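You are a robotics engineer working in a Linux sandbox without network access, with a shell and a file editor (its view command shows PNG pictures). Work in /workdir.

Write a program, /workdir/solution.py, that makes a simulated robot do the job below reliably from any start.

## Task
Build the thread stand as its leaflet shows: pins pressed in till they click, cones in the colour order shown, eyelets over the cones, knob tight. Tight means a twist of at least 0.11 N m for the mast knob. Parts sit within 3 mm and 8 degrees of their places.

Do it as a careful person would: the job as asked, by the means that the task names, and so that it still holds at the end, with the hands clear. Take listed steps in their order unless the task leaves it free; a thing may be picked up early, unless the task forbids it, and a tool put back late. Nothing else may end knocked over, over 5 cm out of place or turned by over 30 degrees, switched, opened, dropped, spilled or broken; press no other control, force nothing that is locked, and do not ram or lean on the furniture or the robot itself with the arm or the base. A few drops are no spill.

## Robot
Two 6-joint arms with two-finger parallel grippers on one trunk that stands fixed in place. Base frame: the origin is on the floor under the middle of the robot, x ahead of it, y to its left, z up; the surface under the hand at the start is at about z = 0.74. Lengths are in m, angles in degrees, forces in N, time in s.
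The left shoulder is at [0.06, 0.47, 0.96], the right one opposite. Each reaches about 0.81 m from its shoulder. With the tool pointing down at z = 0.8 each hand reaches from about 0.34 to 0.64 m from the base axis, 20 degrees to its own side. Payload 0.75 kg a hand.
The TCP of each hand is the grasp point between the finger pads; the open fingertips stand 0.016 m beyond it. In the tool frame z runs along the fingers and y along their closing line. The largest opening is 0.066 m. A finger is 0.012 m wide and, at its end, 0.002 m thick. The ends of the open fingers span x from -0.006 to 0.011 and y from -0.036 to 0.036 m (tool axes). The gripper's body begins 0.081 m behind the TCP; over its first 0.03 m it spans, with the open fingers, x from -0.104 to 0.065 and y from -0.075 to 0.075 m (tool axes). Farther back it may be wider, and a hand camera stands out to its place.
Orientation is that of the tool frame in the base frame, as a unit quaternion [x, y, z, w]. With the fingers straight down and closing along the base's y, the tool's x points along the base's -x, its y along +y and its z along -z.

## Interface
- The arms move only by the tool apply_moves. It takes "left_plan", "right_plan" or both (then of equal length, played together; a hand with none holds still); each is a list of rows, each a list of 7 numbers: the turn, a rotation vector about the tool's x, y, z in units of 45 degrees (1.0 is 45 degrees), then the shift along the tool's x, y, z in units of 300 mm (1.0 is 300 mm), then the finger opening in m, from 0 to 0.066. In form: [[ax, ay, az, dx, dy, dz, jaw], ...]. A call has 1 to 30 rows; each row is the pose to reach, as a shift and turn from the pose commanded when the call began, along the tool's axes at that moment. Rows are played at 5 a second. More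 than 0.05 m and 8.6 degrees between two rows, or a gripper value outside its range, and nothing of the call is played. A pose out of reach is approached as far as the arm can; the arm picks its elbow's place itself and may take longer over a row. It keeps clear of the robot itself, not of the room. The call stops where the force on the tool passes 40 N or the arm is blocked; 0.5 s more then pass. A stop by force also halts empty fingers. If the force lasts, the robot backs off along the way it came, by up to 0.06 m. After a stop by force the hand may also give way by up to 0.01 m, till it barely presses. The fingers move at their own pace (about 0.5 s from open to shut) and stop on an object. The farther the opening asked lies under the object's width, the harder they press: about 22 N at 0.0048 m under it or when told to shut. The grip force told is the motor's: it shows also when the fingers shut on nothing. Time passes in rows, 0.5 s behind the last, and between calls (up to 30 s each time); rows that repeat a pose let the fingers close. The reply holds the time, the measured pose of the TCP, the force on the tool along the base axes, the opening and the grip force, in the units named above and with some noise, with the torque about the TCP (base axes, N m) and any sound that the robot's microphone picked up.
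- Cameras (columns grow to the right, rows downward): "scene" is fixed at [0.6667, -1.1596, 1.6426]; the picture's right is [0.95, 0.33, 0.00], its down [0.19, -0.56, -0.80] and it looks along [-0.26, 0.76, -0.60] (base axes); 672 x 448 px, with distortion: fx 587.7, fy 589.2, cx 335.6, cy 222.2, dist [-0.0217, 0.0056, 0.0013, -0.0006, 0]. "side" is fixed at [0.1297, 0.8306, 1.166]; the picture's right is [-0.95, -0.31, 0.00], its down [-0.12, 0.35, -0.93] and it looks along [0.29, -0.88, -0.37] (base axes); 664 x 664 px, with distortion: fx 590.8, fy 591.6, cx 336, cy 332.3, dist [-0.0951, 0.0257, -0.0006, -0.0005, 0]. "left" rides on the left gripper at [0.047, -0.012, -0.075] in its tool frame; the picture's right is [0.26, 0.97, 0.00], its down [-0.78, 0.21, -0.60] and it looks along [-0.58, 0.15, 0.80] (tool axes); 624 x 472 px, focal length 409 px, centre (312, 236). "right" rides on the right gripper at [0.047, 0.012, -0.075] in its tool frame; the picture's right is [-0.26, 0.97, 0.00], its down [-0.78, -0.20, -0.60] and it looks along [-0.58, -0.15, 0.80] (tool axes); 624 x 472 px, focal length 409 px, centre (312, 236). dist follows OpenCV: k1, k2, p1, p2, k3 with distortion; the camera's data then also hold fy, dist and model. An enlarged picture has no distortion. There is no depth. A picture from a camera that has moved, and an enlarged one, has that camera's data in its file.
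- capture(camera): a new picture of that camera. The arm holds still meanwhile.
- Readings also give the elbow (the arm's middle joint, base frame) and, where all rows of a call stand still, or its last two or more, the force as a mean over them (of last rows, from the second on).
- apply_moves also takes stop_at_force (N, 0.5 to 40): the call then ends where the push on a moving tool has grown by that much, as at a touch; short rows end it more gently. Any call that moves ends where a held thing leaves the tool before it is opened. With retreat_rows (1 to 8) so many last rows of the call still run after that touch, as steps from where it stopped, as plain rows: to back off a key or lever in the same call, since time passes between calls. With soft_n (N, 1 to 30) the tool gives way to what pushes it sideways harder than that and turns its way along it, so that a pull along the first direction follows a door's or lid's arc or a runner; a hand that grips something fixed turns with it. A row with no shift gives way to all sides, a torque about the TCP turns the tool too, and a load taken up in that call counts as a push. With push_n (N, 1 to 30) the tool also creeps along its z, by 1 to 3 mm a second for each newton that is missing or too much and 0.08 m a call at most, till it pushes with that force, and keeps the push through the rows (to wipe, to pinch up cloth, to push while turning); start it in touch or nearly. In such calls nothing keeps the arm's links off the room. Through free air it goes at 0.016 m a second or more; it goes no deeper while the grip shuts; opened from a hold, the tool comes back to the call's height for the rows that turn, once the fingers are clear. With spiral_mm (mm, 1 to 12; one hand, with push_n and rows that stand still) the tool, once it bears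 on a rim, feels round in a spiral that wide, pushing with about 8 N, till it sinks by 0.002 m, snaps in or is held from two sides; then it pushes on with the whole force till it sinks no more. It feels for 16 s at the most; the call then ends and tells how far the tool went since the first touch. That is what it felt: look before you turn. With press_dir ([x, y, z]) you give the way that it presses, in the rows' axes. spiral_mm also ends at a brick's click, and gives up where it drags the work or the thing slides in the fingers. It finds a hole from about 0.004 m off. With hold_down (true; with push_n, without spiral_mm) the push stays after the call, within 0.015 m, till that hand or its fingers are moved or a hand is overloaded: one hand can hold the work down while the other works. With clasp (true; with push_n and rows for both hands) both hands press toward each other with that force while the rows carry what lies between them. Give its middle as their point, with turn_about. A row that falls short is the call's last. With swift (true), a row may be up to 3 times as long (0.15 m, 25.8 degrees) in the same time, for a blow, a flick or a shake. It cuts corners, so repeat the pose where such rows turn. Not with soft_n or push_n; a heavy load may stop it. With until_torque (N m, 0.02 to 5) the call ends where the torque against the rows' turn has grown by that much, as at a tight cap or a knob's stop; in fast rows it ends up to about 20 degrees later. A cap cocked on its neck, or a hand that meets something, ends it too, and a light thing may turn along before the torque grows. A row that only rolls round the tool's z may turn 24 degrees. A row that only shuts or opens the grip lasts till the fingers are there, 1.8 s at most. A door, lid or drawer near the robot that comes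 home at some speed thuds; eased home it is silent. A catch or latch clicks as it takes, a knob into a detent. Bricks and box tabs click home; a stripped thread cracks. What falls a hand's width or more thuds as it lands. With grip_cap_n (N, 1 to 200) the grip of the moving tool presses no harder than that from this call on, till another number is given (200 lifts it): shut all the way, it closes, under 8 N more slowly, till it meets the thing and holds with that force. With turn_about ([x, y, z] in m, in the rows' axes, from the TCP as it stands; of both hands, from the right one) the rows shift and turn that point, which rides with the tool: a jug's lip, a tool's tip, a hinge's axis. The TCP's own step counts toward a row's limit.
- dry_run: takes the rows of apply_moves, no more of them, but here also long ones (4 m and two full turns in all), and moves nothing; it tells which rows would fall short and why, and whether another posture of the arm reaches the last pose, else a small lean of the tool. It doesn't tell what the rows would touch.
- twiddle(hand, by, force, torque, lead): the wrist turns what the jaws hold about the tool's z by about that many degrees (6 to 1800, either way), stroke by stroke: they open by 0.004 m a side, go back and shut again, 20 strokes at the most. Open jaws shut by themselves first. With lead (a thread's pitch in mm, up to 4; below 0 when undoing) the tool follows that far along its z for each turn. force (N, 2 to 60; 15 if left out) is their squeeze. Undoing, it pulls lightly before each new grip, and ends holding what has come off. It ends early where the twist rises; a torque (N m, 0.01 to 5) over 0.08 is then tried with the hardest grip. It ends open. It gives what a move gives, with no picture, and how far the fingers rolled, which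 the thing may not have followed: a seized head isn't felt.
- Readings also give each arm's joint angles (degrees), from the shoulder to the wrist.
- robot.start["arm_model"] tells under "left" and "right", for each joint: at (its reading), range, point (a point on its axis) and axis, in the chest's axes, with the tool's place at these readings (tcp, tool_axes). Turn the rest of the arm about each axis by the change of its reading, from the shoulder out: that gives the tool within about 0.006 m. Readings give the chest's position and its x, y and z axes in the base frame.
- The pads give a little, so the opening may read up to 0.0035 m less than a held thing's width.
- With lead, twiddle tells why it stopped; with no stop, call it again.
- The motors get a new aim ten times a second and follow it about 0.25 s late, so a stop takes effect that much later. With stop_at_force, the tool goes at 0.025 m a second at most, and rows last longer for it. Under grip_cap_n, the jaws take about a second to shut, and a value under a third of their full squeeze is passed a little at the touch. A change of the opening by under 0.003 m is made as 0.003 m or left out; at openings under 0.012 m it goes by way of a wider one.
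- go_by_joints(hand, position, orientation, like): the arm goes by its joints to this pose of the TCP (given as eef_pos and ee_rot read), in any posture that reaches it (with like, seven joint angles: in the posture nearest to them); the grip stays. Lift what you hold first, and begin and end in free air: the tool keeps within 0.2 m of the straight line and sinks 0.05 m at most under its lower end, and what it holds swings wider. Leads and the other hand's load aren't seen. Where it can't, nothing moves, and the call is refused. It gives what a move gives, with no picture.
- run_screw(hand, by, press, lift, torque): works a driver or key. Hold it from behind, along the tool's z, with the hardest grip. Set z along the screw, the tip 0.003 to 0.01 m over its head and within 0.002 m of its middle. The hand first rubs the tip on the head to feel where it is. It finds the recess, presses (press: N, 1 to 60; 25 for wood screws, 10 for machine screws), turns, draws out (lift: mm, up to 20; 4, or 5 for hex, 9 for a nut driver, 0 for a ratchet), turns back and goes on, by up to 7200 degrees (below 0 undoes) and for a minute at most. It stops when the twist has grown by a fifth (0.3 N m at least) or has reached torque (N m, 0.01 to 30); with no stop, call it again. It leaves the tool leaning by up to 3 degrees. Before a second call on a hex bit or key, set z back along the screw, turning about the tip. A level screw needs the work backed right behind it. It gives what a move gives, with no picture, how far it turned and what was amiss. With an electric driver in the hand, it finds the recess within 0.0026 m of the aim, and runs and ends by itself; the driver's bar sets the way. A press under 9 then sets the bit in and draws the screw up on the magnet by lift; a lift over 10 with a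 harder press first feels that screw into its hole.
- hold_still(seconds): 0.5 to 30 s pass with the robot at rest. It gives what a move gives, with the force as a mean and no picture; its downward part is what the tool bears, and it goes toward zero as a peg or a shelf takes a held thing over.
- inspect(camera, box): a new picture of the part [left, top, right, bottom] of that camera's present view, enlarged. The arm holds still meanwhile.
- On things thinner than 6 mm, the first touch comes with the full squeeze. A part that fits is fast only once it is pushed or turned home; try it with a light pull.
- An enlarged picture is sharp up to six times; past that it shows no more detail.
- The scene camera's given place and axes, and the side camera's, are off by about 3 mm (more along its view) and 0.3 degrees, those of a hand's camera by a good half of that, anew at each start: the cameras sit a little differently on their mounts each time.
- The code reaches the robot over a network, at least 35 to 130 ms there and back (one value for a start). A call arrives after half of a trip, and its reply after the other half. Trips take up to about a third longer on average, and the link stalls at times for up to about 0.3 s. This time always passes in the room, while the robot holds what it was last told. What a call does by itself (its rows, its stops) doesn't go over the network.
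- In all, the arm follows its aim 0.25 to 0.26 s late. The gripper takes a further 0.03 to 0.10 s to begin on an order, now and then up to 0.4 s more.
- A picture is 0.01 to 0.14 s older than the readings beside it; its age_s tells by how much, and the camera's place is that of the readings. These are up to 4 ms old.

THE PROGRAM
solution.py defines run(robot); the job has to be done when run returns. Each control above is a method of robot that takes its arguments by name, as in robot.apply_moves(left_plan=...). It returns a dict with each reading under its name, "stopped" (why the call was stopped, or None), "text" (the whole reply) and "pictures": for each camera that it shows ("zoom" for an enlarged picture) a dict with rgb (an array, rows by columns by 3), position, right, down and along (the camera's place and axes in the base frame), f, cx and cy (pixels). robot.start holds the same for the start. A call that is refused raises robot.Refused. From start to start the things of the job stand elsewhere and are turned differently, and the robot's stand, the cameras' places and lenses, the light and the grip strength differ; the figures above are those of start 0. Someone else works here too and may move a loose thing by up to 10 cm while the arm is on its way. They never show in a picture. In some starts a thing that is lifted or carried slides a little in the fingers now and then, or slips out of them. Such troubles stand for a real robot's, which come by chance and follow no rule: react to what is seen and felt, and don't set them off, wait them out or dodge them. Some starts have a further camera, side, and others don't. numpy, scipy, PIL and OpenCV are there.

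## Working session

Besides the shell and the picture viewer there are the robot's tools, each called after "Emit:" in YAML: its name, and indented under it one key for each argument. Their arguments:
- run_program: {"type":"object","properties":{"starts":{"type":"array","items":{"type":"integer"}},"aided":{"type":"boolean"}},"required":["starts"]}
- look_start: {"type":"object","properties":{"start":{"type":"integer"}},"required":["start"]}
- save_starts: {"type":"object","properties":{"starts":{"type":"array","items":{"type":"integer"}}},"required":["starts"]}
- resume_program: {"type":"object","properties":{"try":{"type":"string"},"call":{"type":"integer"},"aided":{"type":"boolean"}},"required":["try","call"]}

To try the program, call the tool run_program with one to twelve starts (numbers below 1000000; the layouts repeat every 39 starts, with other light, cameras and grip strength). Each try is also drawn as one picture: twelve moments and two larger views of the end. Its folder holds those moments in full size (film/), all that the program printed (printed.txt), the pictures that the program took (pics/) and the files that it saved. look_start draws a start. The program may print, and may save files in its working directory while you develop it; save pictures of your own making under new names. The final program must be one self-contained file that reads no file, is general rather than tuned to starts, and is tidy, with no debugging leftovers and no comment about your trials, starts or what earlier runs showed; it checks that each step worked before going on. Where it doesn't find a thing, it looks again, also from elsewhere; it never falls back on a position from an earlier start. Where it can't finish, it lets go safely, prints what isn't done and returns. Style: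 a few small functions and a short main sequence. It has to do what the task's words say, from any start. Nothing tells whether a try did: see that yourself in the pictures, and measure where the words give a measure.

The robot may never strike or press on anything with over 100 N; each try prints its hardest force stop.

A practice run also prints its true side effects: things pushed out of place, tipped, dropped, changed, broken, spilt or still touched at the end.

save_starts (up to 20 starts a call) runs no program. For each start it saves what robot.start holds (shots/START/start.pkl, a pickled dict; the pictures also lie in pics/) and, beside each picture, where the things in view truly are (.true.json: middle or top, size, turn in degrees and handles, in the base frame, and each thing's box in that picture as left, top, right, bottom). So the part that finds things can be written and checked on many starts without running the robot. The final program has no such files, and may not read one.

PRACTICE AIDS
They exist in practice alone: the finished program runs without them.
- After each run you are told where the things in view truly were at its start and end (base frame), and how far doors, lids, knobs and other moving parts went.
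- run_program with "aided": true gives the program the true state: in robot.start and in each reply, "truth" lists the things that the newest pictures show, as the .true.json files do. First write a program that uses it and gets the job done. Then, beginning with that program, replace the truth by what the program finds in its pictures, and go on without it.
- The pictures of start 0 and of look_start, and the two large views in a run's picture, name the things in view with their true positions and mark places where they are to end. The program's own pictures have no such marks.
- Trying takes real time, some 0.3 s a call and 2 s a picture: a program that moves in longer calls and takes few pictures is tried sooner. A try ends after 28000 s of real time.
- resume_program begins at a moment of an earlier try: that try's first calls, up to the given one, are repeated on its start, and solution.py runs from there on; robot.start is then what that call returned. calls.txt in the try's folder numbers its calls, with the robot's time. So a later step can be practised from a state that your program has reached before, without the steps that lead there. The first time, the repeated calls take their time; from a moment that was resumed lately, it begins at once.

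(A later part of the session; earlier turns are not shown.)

```bash
cd /workdir; cat exp/x1.py; wc -l src/*.py
```

```text
START=int(os.getcwd().split('start')[-1]) if 'start' in os.getcwd() else 0
def radial_of(arm,P): return unit((P-arm.shoulder)*(X+Y))
def own(thing): return (thing.belief.x[thing.slots]/np.repeat([MM,DEG],3)).round(1)
def spiral(arm,push,width):
    arm.send(np.array([arm.aim]*3),push_n=push,spiral_mm=width,press_dir=(-arm.read_pose[2,:3]).tolist()); SHOW(arm,'spiral')
def trials(methods,count):
    def enter(arms,thing,seat,tool):
        arm,height,foot=arms[0],seat.depth,thing.local()[:3,3]; base=thing.cell.base
        for n in range(count):
            m=methods[_st.setdefault('k',START)%len(methods)]; _st['k']+=1
            lean=seat.lean*(m[0]=='L')
            for _ in range(4):
                sight(arms,thing,seat,height+.006)
                if not (np.abs(tool(height+.015,lean)-arm.pose())[:3]>[.08,.08,.08,.012]).any(): break
                arm.settle(tool(height+.015,lean),(4*MM,6*MM),foot)
            b0,o0,t0=base.point(seat.local[:3,3]/MM),own(thing),arm.reply['time_s']; out=radial_of(arm,b0); heard=False
            if m=='P':
                arm.settle(shift(-.6*MM*out)@tool(height+3*MM),(seat.play,3.5*MM),foot)
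                lower(arm,shift(-.6*MM*out)@tool(height-8*MM),2*MM)
            elif m[0]=='S':
                arm.settle(tool(height+3*MM),(1.5*MM,3.5*MM),foot); spiral(arm,int(m[1:]),4); heard=arm.reply.get('heard')
            elif m=='D':
                arm.settle(shift(1.5*MM*out)@tool(height+3*MM),(1.5*MM,3.5*MM),foot)
                arm.follow((np.r_[arm.line(shift(1.5*MM*out)@tool(height-2*MM)),arm.line(shift(-4*MM*out)@tool(height-4*MM),shift(1.5*MM*out)@tool(height-2*MM))],.06),free=False); SHOW(arm,'dragged',tool(height))
                lower(arm,tool(height-8*MM),2*MM)
            else:
                arm.settle(tool(height+3*MM,lean,.029*lean),(seat.play,3.5*MM),foot)
                lower(arm,tool(height-3*MM,lean,5*MM),4.5*MM)
                arm.slide(tool(height-3*MM,lean,-6*MM),.08,free=False)
                arm.slide(tool(height-6*MM,0,-4*MM),.1,free=False)
                lower(arm,tool(height-8*MM),2*MM)
            t1=arm.reply['time_s']; base.loosen((1,1,0,0,0,.3)); h=sight(arms,thing,seat,height)
            print(f'RESULT {thing.name} {m} depth {(height-h)/MM:.1f} off {((thing.point()-seat.pose()[:3,3])[:2]/MM).round(1)} plate {norm(base.point(seat.local[:3,3]/MM)-b0)/MM:.1f} pivot {(own(thing)-o0)[[0,2,4]].round(1)} t {t1-t0:.0f}',heard or '')
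            if heard: seat.clicks=False; return
            if n>=count-2 and h<height-5*MM: lower(arm,tool(seat.drop),2*MM); return
            o0=own(thing); arm.slide(shift((height+.008-h)*Z)@arm.pose(),.1,free=False); arm.slide(tool(height+.012),.3)
        _enter(arms,thing,seat,tool)
    return enter
_enter=enter
def extraction(c,thing,seat,count):
    thing,arm,grip,_=plan([thing],seat); ways=HANDLING[thing.shape]; rack=c.rack; local=thing.local()
    hold=ways.turns[rate(arm,thing,thing.pose(),lift(thing),ways.grips[[grip]]).argmin()]@ways.grips[grip]; arm.jaw=opening(thing,.016)
    go(arm,thing.pose()@hold@shift(-.05*Z))
    for n in range(count):
        thing.suppose(rack.pose()@local,(.7,.7,.3,.7,.7,0),rack)
        if not look([arm],thing,(thing.pose()@hold)[:3,3],.034): print('RESULT extraction lost'); break
        tool=thing.pose()@hold
        arm.settle(shift(.012*Z)@tool,(1.5*MM,5*MM),legs=[(arm.line(shift(.017*Z)@tool),.5)]); lower(arm,shift(-.5*MM*Z)@tool,1.5*MM)
        arm.grip(0,grip_cap_n=200); start=arm.pose(); r0=rack.pose(); thing.suppose(thing.pose(),IN_HAND,arm)
        pace,side=[(.35,0),(.1,0),(.2,3)][n%3]
        arm.slide(shift(.02*Z+side*MM*radial_of(arm,start[:3,3])*(-1)**n)@start,pace,free=False); SHOW(arm,'lifted',shift(.02*Z)@start)
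        v=arm.snap(); x,cov=c.belief.x.copy(),c.belief.cov.copy(); rack.loosen(ON_TABLE); s1=measure(v,rack,0); s1=measure(v,rack,0); d1=(rack.pose()-r0)[:3,3]/MM
        c.belief.x,c.belief.cov=x.copy(),cov.copy(); rack.loosen((3,3,8,4,4,2)); s2=measure(v,rack,0); s2=measure(v,rack,0); d2=(rack.pose()@local-r0@local)[:3,3]/MM
        c.belief.x,c.belief.cov=x,cov; dump(c,f'lift{_st["calls"]}',(c,arm,thing))
        tr=TRUTH(c.robot.capture(camera='scene'),'mast')
        print(f'RESULT lift call {_st["calls"]} pace {pace} side {side} flat {s1:.2f} {d1.round(1)} free {s2:.2f} {d2.round(1)}',[(t['centre'],t['tilt']) for t in tr])
        arm.slide(start,.15,free=False); arm.grip(opening(thing,.016)); arm.slide(arm.pose()@shift(-.05*Z),.5)
        thing.suppose(rack.pose()@local,1,rack); locate(rack,[arm.snap()])
    thing.suppose(rack.pose()@local,(.7,.7,.3,.7,.7,0),rack); park_both(arm)
def drops(c):
    for n,thing in enumerate([c.holders[0],c.pads[0],c.cones[0],c.holders[1],c.pads[1],c.holders[2],c.cones[1],c.bobbin,c.holders[3],c.knob]):
        try:
            seat=Seat(c.base,(0,ROW[n%4],48),77,30,1); thing,arm,grip,seat=plan([thing],seat); pick(arm,thing,grip)
            turn=HANDLING[thing.shape].turns[rate_seat(arm,thing,seat,inv(thing.local())[None]).argmin()]
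            legs=route(arm,solve(arm.root(),seat.pose(seat.depth+.015)@turn@inv(thing.local())))
            path=in_rows(np.vstack([arm.reading]+[p-arm.error(p) for p,_ in legs]),1)[1:]; path=path-arm.sag(path); path=path[:30]; k=c.random.integers(1,len(path))
            steps=untwist(inv(chain(arm.read_root,arm.aim)[-1])@chain(arm.read_root,path[:k+3])[-1])
            rows=np.c_[steps[:,3:]/(45*DEG),steps[:,:3]/.3,np.where(np.arange(len(steps))<k-1,0,OPEN)]
            arm.aim=path[:k+3][-1].copy(); arm.jaw=OPEN; arm.take(c.robot.apply_moves(**{arm.side+'_plan':rows.tolist()})); last=thing.pose()
            if arm.reply['stopped']: arm.aim=arm.reading.copy()
            thing.suppose(shift(-Z),0); go(arm,shift(.05*Z)@arm.pose()); park_both(arm); dump(c,f'drop{n}',(c,thing,last,_st['calls'])); truth={}
            views=sum((look_round(a,0) for a in c.arms),[]); park_both(arm); dump(c,f'views{n}',(c,thing,last,[(v.arm.side,v.q,v.gap,v.other_hand) for v in views]))
            r=c.robot.capture(camera='scene'); os.makedirs('see',exist_ok=True); cv2.imwrite(f'see/drop{n}.jpg',r['pictures']['scene']['rgb'][...,::-1])
            print(f'RESULT drop {n} {thing.name} row {k}/{len(path)} from {(last[:3,3]/MM).round()} call {_st["calls"]}',[(t['centre'],t['tilt']) for t in TRUTH(r,thing.name.split()[-1])])
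            seek([thing],views,last[:3,3],.3)
        except Exception as t: print('RESULT drop failed',repr(t)); stand_clear(c)
        if time.time()-T0>1900: break
def run(robot):
    global enter,T0
    T0=time.time(); robot=Counting(robot); c=Cell(robot); _st.update(save=False,verbose=False,adopt=False); survey(c); _st.update(save=True,verbose=True,record=True); save_state(c,'s0')
    try:
        if START in(2,6,12,27): return drops(c)
        extraction(c,c.pins[1+START%3],Seat(c.base,(0,-43,3.6),18.4,7,1,clicks=True),9)
        if START in(9,11,20,36):
            enter=trials(['L','S6','S10'],15); install([c.mast],Seat(c.base,SOCKET-18*Z,18,1,1.5,lean=10))
        else:
            enter=trials(['P','S6','D'],6)
            for y in ROW:
                if time.time()-T0<1700: install(c.pins,Seat(c.base,(0,y,3.6),18.4,7,1,clicks=True))
    except Trouble as t: print('RESULT stopped',t)
  162 src/a_geometry.py
  140 src/b_shapes.py
  278 src/c_vision.py
  165 src/d_arm.py
   56 src/dev.py
   82 src/e_plan.py
  142 src/f_cell.py
  131 src/g_grasp.py
  224 src/h_handle.py
  142 src/i_job.py
 1522 total
```

```bash
cd /workdir; cat src/a_geometry.py src/b_shapes.py
```

```text
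"""Builds the thread stand of the leaflet with two arms and their hand cameras."""
from contextlib import suppress
from copy import copy
from functools import cache
from itertools import permutations, product
from types import SimpleNamespace

import cv2
import numpy as np
from numpy.linalg import inv, norm
from scipy.spatial.distance import cdist
from scipy.spatial.transform import Rotation

DEG, MM = np.pi / 180, 1e-3
X, Y, Z = np.eye(3)
TABLE, OPEN = .74, .066


class Trouble(Exception):
    """A step did not work out."""


# ---------------------------------------------------------------- geometry

def shift(p):
    pose = np.tile(np.eye(4), np.shape(p)[:-1] + (1, 1))
    pose[..., :3, 3] = p
    return pose


def spin(axis, angle):
    i, j = (axis + 1) % 3, (axis + 2) % 3
    pose = np.tile(np.eye(4), np.shape(angle) + (1, 1))
    pose[..., i, i] = pose[..., j, j] = np.cos(angle)
    pose[..., j, i], pose[..., i, j] = np.sin(angle), -np.sin(angle)
    return pose


def twist(v):
    pose = shift(v[:3])
    pose[:3, :3] = cv2.Rodrigues(np.array(v[3:], float))[0]
    return pose


def untwist(pose):
    return np.concatenate([pose[..., :3, 3], Rotation.from_matrix(pose[..., :3, :3]).as_rotvec()], -1)


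def carry(pose, points):
    return points @ pose[..., :3, :3].swapaxes(-1, -2) + pose[..., None, :3, 3]


def unit(v):
    return v / np.maximum(norm(v, axis=-1, keepdims=True), 1e-12)


def heading(v):
    return np.arctan2(v[..., 1], v[..., 0])


def wrap(angle):
    return (angle + np.pi) % (2 * np.pi) - np.pi


def pointing(point, azimuth, tilt):
    """Tool pose at a point, with the fingers leaning from straight down toward an azimuth."""
    return shift(point) @ spin(2, azimuth) @ spin(1, np.pi - tilt)


def slopes(function, x, step=1e-5):
    here = function(x)
    return np.stack([(function(x + step * e) - here) / step for e in np.eye(len(x))], -1)


# -------------------------------------------------------------- kinematics

SHOULDERS = {'left': np.array([.06, .47, .96]), 'right': np.array([.06, -.47, .96])}
UPPER, FORE, HAND = np.array([.05955, 0, .3]), .3, .19974
LINKS = [(2, 0 * Z), (1, 0 * Z), (1, UPPER), (2, FORE * Z), (1, 0 * Z), (2, 0 * Z)]
CRANK = np.arctan2(UPPER[0], UPPER[2])
LOWEST, HIGHEST = np.array([[-150, -98, 33, -165, 10, -165], [150, 69.5, 172, 165, 121, 165]]) * DEG
MASSES = [(1, .79, .75 * UPPER), (2, .32, .106 * Z), (3, .41, -.049 * Z), (4, .115, .047 * Z),
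          (5, .74, np.array([-.019, 0, .105]))]


def chain(root, q):
    """Poses of the six joints and of the tool, from the pose of the shoulder."""
    poses = [root]
    for k, (axis, offset) in enumerate(LINKS):
        poses.append(poses[-1] @ shift(offset) @ spin(axis, q[..., k]))
    return poses[1:] + [poses[-1] @ shift(HAND * Z)]


def levers(poses, point):
    """How fast a point that rides with the tool moves with each joint."""
    return np.stack([np.cross(pose[..., :3, axis], point - pose[..., :3, 3])
                     for pose, (axis, _) in zip(poses, LINKS)], -1)


def weight_torques(q):
    poses, torques = chain(np.eye(4), q), np.zeros(np.shape(q))
    for link, mass, at in MASSES:
        centre = poses[link][..., :3, :3] @ at + poses[link][..., :3, 3]
        for k in range(1, link + 1):
            axis, lever = poses[k][..., :3, LINKS[k][0]], centre - poses[k][..., :3, 3]
            torques[..., k] += 9.81 * mass * (axis[..., 1] * lever[..., 0] - axis[..., 0] * lever[..., 1])
    return torques


def solve(root, tool):
    """Joint angles for tool poses; the elbow comes out straight where they are out of reach."""
    tool = inv(root) @ tool
    wrist = tool[..., :3, 3] - HAND * tool[..., :3, 2]
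    waist, upper = heading(wrist), norm(UPPER)
    bend = np.arccos(np.clip(((wrist ** 2).sum(-1) - upper ** 2 - FORE ** 2) / (2 * upper * FORE), -1, 1))
    lean = (np.arctan2(norm(wrist[..., :2], axis=-1), wrist[..., 2])
            - np.arctan2(FORE * np.sin(bend), upper + FORE * np.cos(bend)))
    rest = spin(1, -lean - bend) @ spin(2, -waist) @ tool
    return np.stack([waist, lean - CRANK, bend + CRANK, heading(rest[..., :, 2]),
                     np.arccos(np.clip(rest[..., 2, 2], -1, 1)), np.arctan2(rest[..., 2, 1], -rest[..., 2, 0])], -1)


def reachable(q):
    return ((q > LOWEST) & (q < HIGHEST)).all(-1)


# ------------------------------------------------------------------ belief

class Belief:
    """One Kalman filter over the arms' reading errors and the poses of all things."""

    def __init__(self):
        self.x, self.cov = np.zeros(0), np.zeros((0, 0))

    def add(self, sigmas):
        slots = len(self.x) + np.arange(len(sigmas))
        self.x, self.cov = np.pad(self.x, (0, len(slots))), np.pad(self.cov, (0, len(slots)))
        self.fade(slots, sigmas)
        return slots

    def fade(self, slots, sigmas, keep=0.):
        """Forgets these values, or all but a share of them."""
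        self.x[slots] *= keep
        self.cov[slots] *= keep
        self.cov[:, slots] *= keep
        self.cov[slots, slots] += (1 - keep ** 2) * np.square(sigmas)

    def predict(self, pose_of, slots):
        """A pose that depends on these values, its slopes and its covariance."""
        def varied(values):
            x = self.x.copy()
            x[slots] = values
            return untwist(inv(pose) @ pose_of(x))
        pose, jacobian = pose_of(self.x), np.zeros((6, len(self.x)))
        jacobian[:, slots] = slopes(varied, self.x[slots])
        return pose, jacobian, jacobian @ self.cov @ jacobian.T + np.diag(np.repeat([.1 * MM, .02 * DEG], 3) ** 2)

    def correct(self, jacobian, before, change, after):
        gain = self.cov @ jacobian.T @ inv(before)
        self.x += gain @ change
        self.cov -= gain @ (before - after) @ gain.T
        self.cov = (self.cov + self.cov.T) / 2


# ------------------------------------------------------------------ shapes
# An edge point is a row of five vectors: its place, its direction, the normals of the two faces that
# meet there, and the way in which the colour changes on leaving the thing (zero where any way will do).

ANY, DARK = np.zeros(3), np.ones(3) / 3
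COOL = np.array([1, -.5, -.5])


def edge_rows(*columns):
    return np.stack(np.broadcast_arrays(*columns), -2).reshape(-1, 5, 3)


def around(count, offset=0.):
    angle = (np.arange(count) + offset) * 2 * np.pi / count
    return np.stack([np.cos(angle), np.sin(angle), 0 * angle], -1)


def stroke(a, b, spacing, most=36):
    count = int(np.clip(norm(b - a, axis=-1).max() / spacing, 2, most))
    return a + np.multiply.outer((np.arange(count) + .5) / count, b - a)


def lathe(profile, tint, at=(0, 0, 0), foot=True):
    """Edges and bulk of a round body, from its (radius, height) pairs in mm, bottom up."""
    (r, z), at = np.array(profile).T * MM, np.array(at) * MM
    faces = np.r_[[[0, -1]], unit(np.c_[np.diff(z), -np.diff(r)]), [[0, 1]]]
    edges = []
    for k in range(not foot, len(r)):
        out = around(int(np.clip(r[k] / (.4 * MM), 14, 56)))
        below, above = (out * a + Z * b for a, b in faces[k:k + 2])
        edges.append(edge_rows(at + out * r[k] + Z * z[k], np.cross(Z, out), below, above, tint))
    for k in range(len(r) - 1):
        a, b = (at + around(60) * r[i] + Z * z[i] for i in (k, k + 1))
        sides = (around(60, half) * faces[k + 1, 0] + Z * faces[k + 1, 1] for half in (-.5, .5))
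        edges.append(edge_rows(stroke(a, b, 2.5 * MM), unit(b - a), *sides, tint))
    bulk = [[*(at + Z * (z[k] + z[k + 1]) / 2), 0, 0, (z[k + 1] - z[k]) / 2, max(r[k:k + 2])] for k in range(len(r) - 1)]
    return np.concatenate(edges), bulk, []


def block(low, high, tint, foot=True):
    """Edges and bulk of a box between two corners in mm."""
    middle, half = (np.add(high, low) * MM / 2, np.subtract(high, low) * MM / 2)
    edges = []
    for k, a, b in product(range(3), (-1, 1), (-1, 1)):
        along, first, second = np.roll(np.eye(3), -k, 0) * [[1], [a], [b]]
        if foot or (first + second)[2] >= 0:
            centre = middle + (first + second) * half
            edges.append(edge_rows(stroke(centre - along * half, centre + along * half, 1.5 * MM, 140), along, first, second, tint))
    return np.concatenate(edges), [[*middle, *half, 0]], []


def hole(at, size, square=False, tint=DARK):
    """The rim of a hole in a top face; its half width and place are in mm."""
    out = around(4 if square else 16)
    along = np.cross(Z, out)
    rim = stroke(out - along, out + along, .3) if square else out
    probes = (at + np.r_[around(6) * (size + 3.5), [0 * Z]]) * MM if tint is DARK else []
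    return edge_rows((at + rim * size) * MM, along, Z + out * 1e-3, 0 * Z, tint), [], probes


class Shape:
    """A part's edges, its bulk as rounded boxes, its dark holes and its colour against the table's."""

    def __init__(self, *pieces, paint=(0, 0, 0)):
        self.edges, self.bulk, self.holes = (np.array([row for piece in pieces for row in piece[k]]) for k in range(3))
        self.span, self.paint = norm(self.edges[:, 0], axis=1).max(), np.array(paint)
        self.round = all(row[6] for row in self.bulk)

    def outline(self, eye):
        """Places, directions, outward directions and tints of the edge points that face an eye."""
        place, along, first, second, tint = self.edges.transpose(1, 0, 2)
        facing = [((eye - place) * face).sum(1) > 0 for face in (first, second)]
        crease = facing[0] & facing[1] & ((first * second).sum(1) < .5)
        keep = (facing[0] != facing[1]) | crease
        outward = np.where(second.any(1)[:, None], first + second, first * [1, 1, 0])
        return place[keep], along[keep], unit(outward[keep]), (tint * ~crease[:, None])[keep]

    def distance(self, points):
        gap = np.abs(points[..., None, :] - self.bulk[:, :3]) - self.bulk[:, 3:6]
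        side = norm(np.maximum(gap[..., :2], 0), axis=-1) + np.minimum(gap[..., :2].max(-1), 0) - self.bulk[:, 6]
        return (np.hypot(np.maximum(side, 0), np.maximum(gap[..., 2], 0))
                + np.minimum(np.maximum(side, gap[..., 2]), 0)).min(-1)

    def hides(self, eye, points):
        """Whether the bulk lies between an eye and each point."""
        half = self.bulk[:, 3:6] + .9 * self.bulk[:, 6:] * (X + Y) - .5 * MM
        rays = (eye - points)[:, None] + 1e-9
        middle, reach = (self.bulk[:, :3] - points[:, None]) / rays, np.abs(half / rays)
        return (np.maximum((middle - reach).max(-1), .01) < np.minimum((middle + reach).min(-1), 1)).any(-1)


def cone(paint):
    return Shape(lathe([(24.8, 4), (27.8, 16), (21.5, 96), (13, 104)], ANY, foot=False),
                 lathe([(11.5, 104), (11.3, 110)], ANY, foot=False), hole((0, 0, 110), 8.8), paint=paint)


ROW = (129, 43, -43, -129)
HOLES = [np.array([0, y, 22]) for y in ROW]
SOCKET, PEG = np.array([60, 0, 22]), np.array([60, -129, 22])
BASE = Shape(block((-42, -170, 0), (78, 170, 22), COOL, foot=False), hole(SOCKET, 6.1, square=True),
             *(hole(at, 4.1) for at in HOLES), lathe([(2.5, 0), (2.5, 18)], ANY, PEG, foot=False), paint=(.04, -.12, -.06))
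RACK = Shape(block((-35, -122, 0), (35, 122, 33.5), -COOL, foot=False), paint=(-.2, .27, .27))
PIN = Shape(lathe([(2.5, 0), (4, 1.5), (4, 101.5), (2.5, 103)], ANY))
PAD = Shape(lathe([(28.8, 0), (28.85, 7.2), (28, 8)], DARK), hole((0, 0, 8), 5.5, tint=ANY), paint=(-.95, -.03, -.12))
HOLDER = Shape(lathe([(20.85, 0), (21.35, 5.5), (17.7, 33), (15.1, 36.9)], COOL), hole((0, 0, 36.9), 4.5), paint=(-.24, -.69, -.27))
BOBBIN = Shape(lathe([(10.5, 0), (10.5, 9)], ANY), hole((0, 0, 9), 3.1), paint=(-.18, -.02, -.08))
MAST = Shape(block((-5.8, -5.8, 0), (5.8, 5.8, 199), ANY), block((-4, -4, 199), (4, 4, 211), ANY, foot=False),
             lathe([(3, 211), (3, 222.8), (1.8, 224)], ANY, foot=False))
CONES = {'pink': cone((.08, .38, -.2)), 'red': cone((-.56, 1.23, -.16)), 'purple': cone((-.32, .33, -.69)),
         'cream': cone((.22, .02, .05))}
BAR = Shape(block((-9, -140, 0), (9, 140, 12), -DARK, foot=False), hole((0, 0, 12), 4.3, square=True),
            *(block((-53, y - 4, 0), (-9, y + 4, 4.4), -DARK, foot=False) for y in ROW),
            *(lathe([(6.7, 0), (6.7, 4.8)], -COOL, (-60, y, 0)) for y in ROW), paint=(.26, -.02, -.065))
KNOB = Shape(lathe([(12.1, 3.2), (12.1, 13.6)], DARK), hole((0, 0, 13.8), 3.2, tint=ANY), paint=(-.85, -.04, -.1))
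LEAFLET = Shape((block((0, -210, 0), (.1, 210, 297), ANY)[0], block((0, -210, 0), (90, 210, 297), ANY)[1], []))
PLATFORM = Shape(block((-400, -900, 0), (158, 900, 842), ANY))
UNSEEN = Shape(block((450, -700, 0), (850, 700, 250), ANY), block((200, -700, 0), (850, 700, 120), ANY))
SURROUNDINGS = Shape(block((370, -900, 0), (600, 900, 255), ANY), block((-250, 580, 0), (400, 900, 130), ANY),
                     block((80, 580, 0), (400, 900, 280), ANY))

# A finger's corners from the tip to the root, and its carriage; y counts from half the opening.
FINGER = np.array([[-1.3, .6, 16], [8.6, .6, 16], [8.6, 2.1, 16], [-1.3, 2.1, 16],
                   [-21.4, 5.7, -41.4], [19.3, 5.7, -41.4], [19.3, 30.2, -41.4], [-21.4, 30.2, -41.4]]) * MM
FINGERTIP, FINGER_PAD = np.array([[5.5, 0, 15], [3, 0, 5]]) * MM
CARRIAGE = np.array(list(product((-24, 22), (4, 50), (-48, -70)))) * MM


def open_fingers():
    """The edges of the open fingers as their own camera sees them."""
    pieces = []
    for side, (first, second, share) in product((-1, 1), [(0, 1, 1), (0, 4, .6), (2, 6, .4)]):
        corners = (FINGER + Y * OPEN / 2) * [1, side, 1]
        a, b = corners[first], corners[first] + share * (corners[second] - corners[first])
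        eye = unit([.047, 0, -.075] - a)
        out = np.cross(eye, unit(b - a))
        out *= np.sign(out @ (a - corners.mean(0)))
        pieces.append((edge_rows(stroke(a, b, MM), unit(b - a), .1 * out + eye, .1 * out - eye, DARK), [], []))
    return Shape(*pieces)
```

```bash
cd /workdir; cat src/c_vision.py src/d_arm.py
```

```text
# ------------------------------------------------------------------ vision

TONES = np.array([[1, 3, 0], [1, -3, 3], [1, 0, -3]], np.float32) / 3
SIZE_ERROR = .25 * MM


def camera_pose(picture):
    pose = shift(picture['position'])
    pose[:3, :3] = Rotation.from_matrix(np.transpose([picture[k] for k in ('right', 'down', 'along')])).as_matrix()
    return pose


class Thing:
    """A part whose pose is estimated: in the room, on another thing or in a hand."""

    def __init__(self, cell, name, shape):
        self.cell, self.belief, self.name, self.shape = cell, cell.belief, name, shape
        self.slots, self.origin, self.parent = cell.belief.add(np.zeros(6)), shift(-Z), None
        self.seat, self.placed = None, False
        cell.things.append(self)

    def suppose(self, pose, sigmas, parent=None):
        """Starts afresh from a pose that may be off by so many mm and degrees along its parent's axes."""
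        self.origin, self.parent = (inv(parent.pose()) @ pose if parent else pose), parent
        self.belief.fade(self.slots, np.repeat([MM, DEG], 3) * sigmas)

    def loosen(self, sigmas):
        """Allows for a move by so many mm and degrees since the thing was last seen."""
        self.belief.cov[self.slots, self.slots] += (np.repeat([MM, DEG], 3) * sigmas) ** 2

    @property
    def known(self):
        return self.origin[2, 3] > -1

    @property
    def squash(self):
        """The share of its width that a felt pad keeps between the fingers."""
        return min((self.parent.gap + .4 * MM) / .0574, 1) if self.shape is PAD and isinstance(self.parent, Arm) else 1

    def ancestry(self):
        """The places in the belief on which the pose depends."""
        return np.r_[self.slots, self.parent.ancestry()] if self.parent else self.slots

    def local(self, x=None):
        pivot = FINGERTIP if isinstance(self.parent, Arm) else self.origin[:3, 3]
        return shift(pivot) @ twist((self.belief.x if x is None else x)[self.slots]) @ shift(-pivot) @ self.origin

    def pose(self, x=None):
        return self.parent.pose(x) @ self.local(x) if self.parent else self.local(x)

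    def point(self, at=(0, 0, 0)):
        return carry(self.pose(), np.array([at]) * MM)[0]


class View:
    """A picture of a hand camera."""

    def __init__(self, arm, picture):
        self.arm, self.rgb = arm, picture['rgb']
        self.image = cv2.GaussianBlur(self.rgb.astype(np.float32), (0, 0), .8)
        self.f, self.centre = picture['f'], np.array([picture['cx'], picture['cy']]) - .5
        self.size = np.array(self.rgb.shape[1::-1])
        self.q, self.gap = solve(arm.read_root, camera_pose(picture) @ inv(arm.read_mount)), arm.gap
        self.other_hand = body(arm.other, arm.other.joints(), arm.other.gap, loaded=False)
        self.mask_fingers()

    def mask_fingers(self):
        self.clear = np.ones(self.rgb.shape[:2], np.uint8)
        for side, part in product((-1, 1), (FINGER, CARRIAGE)):
            corners = self.pixels(carry(inv(self.arm.mount()), (part + Y * self.gap / 2) * [1, side, 1]))
            cv2.fillConvexPoly(self.clear, cv2.convexHull(np.clip(corners, -2e4, 2e4).astype(np.int32)), 0)
        self.clear = cv2.erode(self.clear, np.ones((3, 3), np.uint8), iterations=int(self.f / 100))

    def camera(self, x=None):
        return self.arm.pose(x, self.q) @ self.arm.mount(x)

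    def pixels(self, points):
        return points[..., :2] / np.maximum(points[..., 2:], 2 * MM) * self.f + self.centre

    def enlarged(self, point, half):
        """A new picture of the part that reaches so far round a point."""
        at = carry(inv(self.camera()), point[None])[0]
        size = self.size * np.clip(2 * half * self.f / abs(at[2]) / self.size[1], 1 / 6, .99)
        corner = np.clip(self.pixels(at) - size / 2, 0, self.size - size - .01)
        return self.arm.snap([*corner, *(corner + size)])

    def sample(self, image, uv):
        flat = uv.astype(np.float32).reshape(-1, max(uv.shape[-2], 1), 2)
        values = cv2.remap(image, flat, None, cv2.INTER_LINEAR) if flat.size else np.zeros(0)
        return values.reshape(uv.shape[:-1] + image.shape[2:])

    def tones(self, uv):
        """Lightness and two hues at these pixels, against those of the table."""
        return np.log(self.sample(self.image, uv) + 6) @ TONES - self.arm.table_tone

    def on_level(self, z):
        """A grid of the picture's clear pixels, and where their rays meet a level."""
        camera, uv = self.camera(), np.argwhere(self.clear[::4, ::4])[:, ::-1] * 4
        rays = (uv - self.centre) / self.f @ camera[:3, :2].T + camera[:3, 2]
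        return uv, camera[:3, 3] + rays * (z - camera[2, 3]) / np.minimum(rays[:, 2:], -.01)

    def shows(self, points, but=()):
        """Which points, in the camera's frame, are in the picture with nothing known before them."""
        uv, camera = self.pixels(points), self.camera()
        seen = (self.sample(self.clear, uv) > 0) & ((uv > 3) & (uv < self.size - 4)).all(1)
        seen[seen] = in_sight(self.arm.cell, camera[:3, 3], carry(camera, points[seen]), self.other_hand, but)
        return seen

    def edges(self, thing, pose):
        """A thing's edge points in view: in its own frame, in pixels, their normals and their tints."""
        place, along, outward, tint = thing.shape.outline(inv(pose)[:3, 3])
        place = place * [1, thing.squash, 1]
        uv, ahead, outside = (self.pixels(carry(pose, place + 1e-4 * step)) for step in (0, along, outward))
        normal = unit(ahead - uv) @ [[0, 1], [-1, 0]]
        normal *= np.sign(((outside - uv) * normal).sum(1))[:, None]
        seen = np.flatnonzero(((uv > 0) & (uv < self.size)).all(1))
        seen = seen[::len(seen) // 300 + 1]
        seen = seen[self.shows(carry(pose, place[seen]), [thing])]
        return place[seen], uv[seen], normal[seen], tint[seen]


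def in_sight(cell, eye, points, balls, but=()):
    """Which points an eye sees past some balls and the known things."""
    rays, centres = unit(points - eye), balls[0] - eye
    along = np.clip(rays @ centres.T, 0, norm(points - eye, axis=1)[:, None])
    seen = ((centres ** 2).sum(1) - 2 * along * (rays @ centres.T) + along ** 2 > (1.15 * balls[1]) ** 2).all(1)
    for thing in cell.parts:
        if thing not in but and thing.known and seen.any():
            back = inv(thing.pose())
            seen[seen] = ~thing.shape.hides(carry(back, eye[None])[0], carry(back, points[seen]))
    return seen


def contrast(change, tint):
    return np.where(tint.any(-1), (change * tint).sum(-1), norm(change, axis=-1) / 3 ** .5)


def rough_fit(view, thing, pose, root):
    """Tries poses over the likely range; returns the best, in standard deviations, and the step in pixels."""
    place, uv, normal, tint = (a[::len(a) // 150 + 1] for a in view.edges(thing, pose))
    moves = slopes(lambda w: view.pixels(carry(pose @ twist(root @ w), place)), np.zeros(6))
    _, spans, ways = np.linalg.svd((moves * normal[..., None]).sum(1), full_matrices=False)
    spans = 3.5 * spans[:4] / np.sqrt(len(uv) / 2)
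    step = next(s for s in 1.5 * 1.15 ** np.arange(60) if np.prod(2 * np.round(spans / s) + 1) < 12000)
    trials = np.array(list(product(*(np.arange(-round(s / step), round(s / step) + 1) * step * 3.5 / s for s in spans))))
    trials = trials[norm(trials, axis=1) < 4] @ ways[:4]
    image = cv2.GaussianBlur(view.image, (0, 0), .45 * step)
    at = uv + (moves @ trials.T).transpose(2, 0, 1)
    strength = contrast(view.sample(image, at + .8 * step * normal) - view.sample(image, at - .8 * step * normal), tint)
    score = (np.tanh(strength / 12) * view.sample(view.clear, at)).mean(1) - .004 * (trials ** 2).sum(1)
    return trials[score.argmax()], step


def nearest_edges(view, uv, normal, tint, reach):
    """For each point, how far along its normal the picture's edge lies, and how sure that is."""
    steps = np.arange(-reach - 1, reach + 2)[:, None]
    profile = sum(view.sample(view.image, (uv + k * normal @ [[0, 1], [-1, 0]])[:, None] + steps * normal[:, None])
                  for k in (-1, 0, 1)) / 3
    strength = contrast((profile[:, 2:] - profile[:, :-2]) / 2, tint[:, None])
    best = np.clip((strength * np.exp(-.7 * (steps[1:-1, 0] / reach) ** 2)).argmax(1), 1, 2 * reach - 1)
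    a, b, c = (strength[np.arange(len(uv)), best + k] for k in (-1, 0, 1))
    offset = best - reach + np.clip((a - c) / 2 / np.minimum(a - 2 * b + c, -1e-6), -1, 1)
    return offset, np.clip((b - 1) / 3, 0, 1) * (b >= np.maximum(a, c))


def align(view, thing, pose, spread):
    """Fits a thing to a picture: the change of its pose, its new covariance and the share of edges met."""
    root = np.linalg.cholesky(spread)
    if len(view.edges(thing, pose)[0]) < 12:
        return None, None, 0
    w, step = rough_fit(view, thing, pose, root)
    slack = np.hypot(.5, .12 * MM * view.f / norm(pose[:3, 3]))
    for reach in np.ceil(np.geomspace(max(2.5 * step, 4 * slack), 4 * slack, 5)).astype(int):
        place, uv, normal, tint = view.edges(thing, pose @ twist(root @ w))
        if len(uv) < 12:
            return None, None, 0
        miss, sure = nearest_edges(view, uv, normal, tint, reach)
        rates = slopes(lambda v: (view.pixels(carry(pose @ twist(root @ v), place)) * normal).sum(1), w)
        for scale in (1, .5, .3):
            weight = sure / (1 + (miss / (scale * reach)) ** 2) ** 2 / slack ** 2 * min(1, 60 / len(uv))
            certainty = rates.T @ (rates * weight[:, None]) + np.eye(6)
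            change = np.linalg.solve(certainty, rates.T @ (weight * miss) - w)
            w, miss = w + change, miss - rates @ change
    met = sure * (np.abs(miss) < 3 * slack)
    TRACE(view, uv + normal * (rates @ change)[:, None], met, w)  # dev
    return root @ w, root @ inv(certainty) @ root.T, met.mean() * (norm(w) < 6)


def measure(view, thing, least=.45):
    """Corrects the belief by how a thing shows in a picture; gives the share of its edges met, if enough."""
    slots = np.union1d(view.arm.ancestry(), thing.ancestry())
    pose, jacobian, spread = thing.belief.predict(lambda x: inv(view.camera(x)) @ thing.pose(x), slots)
    zoom = np.r_[inv(pose)[:3, 3], 0 * Z] * SIZE_ERROR / thing.shape.span
    spread += np.outer(zoom, zoom)
    change, after, share = align(view, thing, pose, spread)
    NOTE(thing, share, change, after, least)  # dev
    if share >= least:
        thing.belief.correct(jacobian, spread, change, after)
    return share * (share >= least)


def calibrate(arm, views):
    """Finds how a camera sits on its hand, from where it shows the open fingers, and how it shows the table."""
    view, fingers = copy(views[0]), SimpleNamespace(shape=open_fingers(), squash=1)
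    view.image, view.shows = np.max([v.image for v in views], 0), lambda points, _: points[:, 2] > 0
    view.clear = np.ones_like(view.clear)
    pose, jacobian, spread = arm.belief.predict(lambda x: inv(arm.mount(x)), arm.mount_slots)
    change, after, share = align(view, fingers, pose, spread)
    fingers.name = 'fingers'; NOTE(fingers, share, change, after, .6)  # dev
    if share > .6:
        arm.belief.correct(jacobian, spread, change, after + np.diag(np.repeat([.4 * MM, .1 * DEG], 3) ** 2))
    tones = []
    for view in views:
        view.mask_fingers()
        uv, spots = view.on_level(TABLE)
        tones.append(view.tones(uv)[(np.abs(spots[:, :2] - [.44, 0]) < [.15, .55]).all(1)])
    arm.table_tone = np.median(np.concatenate(tones), 0)


def probes(shape, rest, random):
    """Points inside a resting thing, on the table around it and in its holes."""
    cloud = random.uniform(-1, 1, (60000, 3)) * (shape.span + .02)
    inside = carry(rest, cloud[shape.distance(cloud) < -2 * MM])
    cloud *= X + Y
    gap = np.min([shape.distance(carry(inv(rest), cloud + Z * z)) for z in (4 * MM, 20 * MM)], 0)
    holes = carry(rest, shape.holes) if len(shape.holes) == 7 and rest[2, 2] > .9 else np.zeros((0, 3))
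    return np.r_[inside[:24], cloud[np.argsort(np.abs(gap - 5 * MM - .1 * shape.span))[:21]], holes]


def likeness(view, shape, points, spots):
    """How well a picture bears out that a thing rests at each spot (x, y, turn), and how much of it it would show."""
    back, marks = inv(view.camera()), np.zeros((2, len(spots)))
    places = spots * (X + Y) + TABLE * Z
    near = view.sample(view.clear, view.pixels(carry(back, places[:, None] + shape.span * around(5)))).any(1)
    near |= view.sample(view.clear, view.pixels(carry(back, places + points[-1, 2] * Z))) > 0
    if near.any():
        poses = (back @ shift(places[near]) @ spin(2, spots[near, 2])).astype(np.float32)
        uv = view.pixels(carry(poses, points.astype(np.float32)))
        seen, found = view.sample(view.clear, uv), view.tones(uv)
        lights = np.sort(np.where(seen[:, 24:45], found[:, 24:45, 0], 9), 1)
        found[..., 0] -= lights[np.arange(len(uv)), seen[:, 24:45].sum(1) // 2, None]
        body = np.exp(-(((found[:, :24] - shape.paint) / ([.35, .08, .08] + .25 * np.abs(shape.paint))) ** 2).sum(-1))
        ring = np.exp(-((found[:, 24:45] / [.35, .07, .07]) ** 2).sum(-1))
        hole = np.clip(1.5 * (np.sort(found[:, 45:-1, 0])[:, 1] - found[:, -1, 0]), .15, 1) if len(points) > 45 else 1
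        shown = seen[:, :24].mean(1) * np.sqrt(seen[:, 24:45].mean(1)) * seen[:, 45:].all(1)
        marks[:, near] = (body * seen[:, :24]).mean(1) * np.sqrt((ring * seen[:, 24:45]).mean(1)) * hole * (shown > 0), shown
    return marks


def sightings(cell, views, shape, rest, middle, reach):
    """Poses, likeliest first, at which a thing of this shape may rest within reach of a point of the table."""
    def score(spots):
        borne_out, shown = sum(likeness(view, shape, points, spots) for view in views)
        return borne_out / (shown + .5)

    points, pool = probes(shape, rest, cell.random), np.zeros((1, 3))
    for view in views:
        spots = view.on_level(TABLE + points[-1, 2])[1]
        spots[:, 2] = cell.random.uniform(-np.pi, np.pi, len(spots))
        spots = np.r_[spots[(np.abs(spots[:, :2] - middle[:2]) < reach).all(1)], pool[:1]]
        pool = np.r_[pool, spots[np.argsort(-likeness(view, shape, points, spots)[0])[:200]]]
    spots = apart(pool, score(pool), .1 * shape.span + 2 * MM)[:80]
    for size in np.geomspace(.15 * shape.span, MM, 8):
        steps = cell.random.normal(0, size, (12, len(spots), 3)) * [1, 1, 1 / shape.span]
        trials = spots + steps * (np.arange(12) > 0)[:, None, None]
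        scores = score(trials.reshape(-1, 3)).reshape(12, -1)
        spots = trials[scores.argmax(0), np.arange(len(spots))]
    spots = apart(spots, scores.max(0), .02)
    SIGHT(np.c_[score(spots), spots] if len(spots) else [])  # dev
    return [shift([x, y, TABLE]) @ spin(2, turn) @ rest for x, y, turn in spots]


def apart(spots, scores, distance):
    """The spots that score, best first, without those near a better one."""
    spots = spots[np.argsort(-scores)[:(scores > .03).sum()]]
    return spots[~np.tril(cdist(spots[:, :2], spots[:, :2]) < distance, -1).any(1)]


# -------------------------------------------------------------------- arms

STIFFNESS = np.array([43, 380, 380, 76, 100, 10.4])
FRICTION = np.array([.26, .2, .48, .14, .13, .35]) * DEG
DRIFT = np.full(6, .04 * DEG)


def fill(low, high, radius):
    """Balls (x, y, z, radius) that fill a box given in mm."""
    rows = [np.linspace(a + radius, b - radius, int(np.ceil((b - a - 2 * radius) / (1.5 * radius))) + 1)
            for a, b in zip(low, high)]
    return np.array([[*p, radius] for p in product(*rows)]) * MM


FINGER_BALLS = np.r_[np.array([[3.7 - .08 * d + x * (3 + .15 * d), 1.3 + .29 * d, 16 - d, 1.6 + .2 * d] for x in (-1, 0, 1)
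                               for d in (1.5, 5, 10, 16, 24, 34, 46, 58)]) * MM, fill((-26, 2, -74), (24, 48, -48), 13)]
HAND_BALLS = np.r_[fill((-30, -77, -96), (30, 77, -68), 14), fill((-38, -36, -235), (34, 36, -90), 36),
                   fill((-116, -27, -131), (-36, 27, -85), 16), fill((40, -24, -92), (66, 24, -68), 11)]


class Arm:
    """One arm. Its joint angles are the true ones as far as they are known, unless called readings."""

    def __init__(self, cell, side):
        robot, belief = cell.robot, cell.belief
        self.cell, self.robot, self.belief, self.side = cell, robot, belief, side
        self.shoulder, self.read_root = SHOULDERS[side], shift(SHOULDERS[side])
        self.signs = np.array([1, 1, 1, 1, 1, 1] if side == 'right' else [-1, 1, 1, -1, 1, -1])
        self.offset_slots, self.drift_slots = belief.add(np.full(6, 1.5 * DEG)), belief.add(DRIFT)
        self.flex_slots = belief.add(np.array([0, .05, .15, .2, .3, .2]) * DEG)
        self.mount_slots = belief.add(np.repeat([2 * MM, .2 * DEG], 3))
        self.root_slots = belief.add([0, 3 * MM, 4 * MM, .25 * DEG, .25 * DEG, 0])
        self.jaw, self.table_tone = OPEN, np.zeros(3)
        self.take(robot.start)
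        self.read_mount = inv(self.read_pose) @ camera_pose(robot.start['pictures'][side])
        self.aim, self.doubt = self.reading - self.sag(self.reading), np.full(6, 30.)

    def take(self, reply):
        self.reply, self.gap = reply, reply[self.side + '_finger_gap']
        self.read_pose = shift(reply[self.side + '_eef_pos'])
        self.read_pose[:3, :3] = Rotation.from_quat(reply[self.side + '_ee_rot']).as_matrix()
        q = np.delete(reply[self.side + '_joint angles'], 2) * DEG * self.signs
        poses = chain(self.read_root, q)
        self.reading = q + np.linalg.pinv(levers(poses, poses[-1][:3, 3])) @ (self.read_pose - poses[-1])[:3, 3]
        self.force = np.array(reply.get(self.side + '_mean force', reply[self.side + '_contact_force']))

    @property
    def held(self):
        return next((thing for thing in self.cell.parts if thing.parent is self), None)

    def ancestry(self):
        return np.arange(self.offset_slots[0], self.root_slots[-1] + 1)

    def error(self, q, x=None):
        x = self.belief.x if x is None else x
        return x[self.offset_slots] + x[self.drift_slots] + x[self.flex_slots] * weight_torques(q)

    def joints(self, x=None, reading=None):
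        reading = self.reading if reading is None else reading
        return reading + self.error(reading, x)

    def root(self, x=None):
        return self.read_root @ twist((self.belief.x if x is None else x)[self.root_slots])

    def mount(self, x=None):
        return self.read_mount @ twist((self.belief.x if x is None else x)[self.mount_slots])

    def pose(self, x=None, reading=None):
        return chain(self.root(x), self.joints(x, reading))[-1]

    def sag(self, q):
        return weight_torques(q) / STIFFNESS

    def friction(self, q):
        return FRICTION + np.abs(self.sag(q)) * [0, .43, 0, 0, 0, 0]

    def send(self, aims, **options):
        """Plays the motors' aims as rows; tells whether nothing stopped them."""
        for first in range(0, len(aims), 30):
            part = aims[first:first + 30]
            steps = untwist(inv(chain(self.read_root, self.aim)[-1]) @ chain(self.read_root, part)[-1])
            rows = np.c_[steps[:, 3:] / (45 * DEG), steps[:, :3] / .3, np.full(len(part), self.jaw)]
            before, self.aim = self.reading, part[-1].copy()
            self.take(self.robot.apply_moves(**{self.side + '_plan': rows.tolist()}, **options))
            self.belief.fade(self.drift_slots, DRIFT, np.exp(-norm(self.reading - before) / .4))
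            self.doubt += .15 + 8 * norm(self.reading - before)
            if self.reply['stopped'] or 'push_n' in options:
                self.aim, self.doubt = self.reading.copy(), np.full(6, 30.)
            if self.reply['stopped']:
                SHOW(self, 'STOPPED')  # dev
                if (thing := self.held) and 'left the tool' in self.reply['stopped']:
                    thing.suppose(thing.pose(), 0)
                    raise Trouble(f'the {thing.name} slipped out')
                return False
        return True

    def follow(self, *legs, push=0 * Z, free=True, **options):
        """Moves along legs of (joint angles, pace), making up for sag and friction, pushing with a force."""
        aims, start = [self.aim], self.reading
        for path, pace in legs:
            wanted = np.vstack([start, path - self.error(path - self.error(path))])
            wanted = in_rows(wanted, pace)
            ways = np.tanh(np.diff(wanted, axis=0) / (.015 * DEG))
            aims += [*(wanted[1:] - self.sag(wanted[1:]) + ways * self.friction(wanted[1:]))]
            aims, start = aims + aims[-1:] * (pace > .1), wanted[-1]
        poses = chain(self.read_root, start)
        aims = np.array(aims) + np.outer(np.arange(len(aims)) > 0, push @ levers(poses, poses[-1][:3, 3]) / STIFFNESS)
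        arrived = self.send(in_rows(aims, 1.15, thin=False)[1:], **options)
        LAG(self, wanted, ways, arrived and free)  # dev
        if arrived and free:
            self.learn(ways[-1], pace < .1)
        return arrived

    def learn(self, ways, slow):
        """Corrects where the motors are thought to aim by where the joints came to rest."""
        lag, friction = self.reading - self.sag(self.reading) - self.aim, self.friction(self.reading)
        dragged = (np.abs(ways) > .9) & slow
        surprise = np.where(dragged, lag + ways * friction, lag - np.clip(lag, -1.3 * friction, 1.3 * friction))
        gain = self.doubt / (self.doubt + 1)
        self.aim, self.doubt = self.aim + gain * surprise, np.where(dragged, gain, self.doubt)

    def line(self, goal, start=None):
        """Joint angles along the straight way to a tool pose."""
        start = self.pose() if start is None else start
        step = untwist(inv(start) @ goal)
        count = int(max(norm(step[:3]) / .01, norm(step[3:]) / (3 * DEG))) + 1
        return solve(self.root(), np.array([start @ twist(step * (k + 1) / count) for k in range(count)]))

    def slide(self, goal, pace=.6, **options):
        return self.follow((self.line(goal), pace), **options)

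    def settle(self, goal, within, at=0 * Z, tries=4, legs=()):
        """Eases down to a pose, all joints on the move, until a point of the tool is near enough to its place."""
        q, above = solve(self.root(), np.array([goal, shift(5 * MM * Z) @ goal]))
        run_up = above - np.where(q - above > -.02 * DEG, .35, -.35) * DEG
        for _ in range(tries):
            self.follow(*legs, (run_up, .6), (np.linspace(run_up, q, 2)[1:], .075))
            miss, legs = carry(goal - self.pose(), at[None])[0], ()
            SHOW(self, 'settle', goal)  # dev
            if norm(miss[:2]) < within[0] and abs(miss[2]) < within[1]:
                return
        if norm(miss) > .012:
            raise Trouble(f'the {self.side} hand does not get to its place')

    def grip(self, opening, **options):
        self.jaw = float(np.clip(opening, 0, OPEN))
        self.send(np.array([self.aim]), **options)

    def snap(self, box=None):
        if box is None:
            return View(self, self.robot.capture(camera=self.side)['pictures'][self.side])
        return View(self, self.robot.inspect(camera=self.side, box=[float(v) for v in box])['pictures']['zoom'])


def in_rows(path, pace, thin=True):
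    """Spreads a path of joint angles into steps that one row may take."""
    tools = chain(np.eye(4), path)[-1]
    steps = untwist(inv(tools[:-1]) @ tools[1:])
    sizes = np.maximum.reduce([norm(steps[:, :3], axis=1) / .04, norm(steps[:, 3:], axis=1) / (7 * DEG),
                               np.abs(np.diff(path, axis=0)).max(1) / (7 * DEG)]) / pace + 1e-9
    marks = np.r_[0, np.cumsum(sizes if thin else np.ceil(sizes))]
    at = np.linspace(0, marks[-1], int(np.ceil(marks[-1])) + 1)
    return np.stack([np.interp(at, marks, column) for column in path.T], -1)
```

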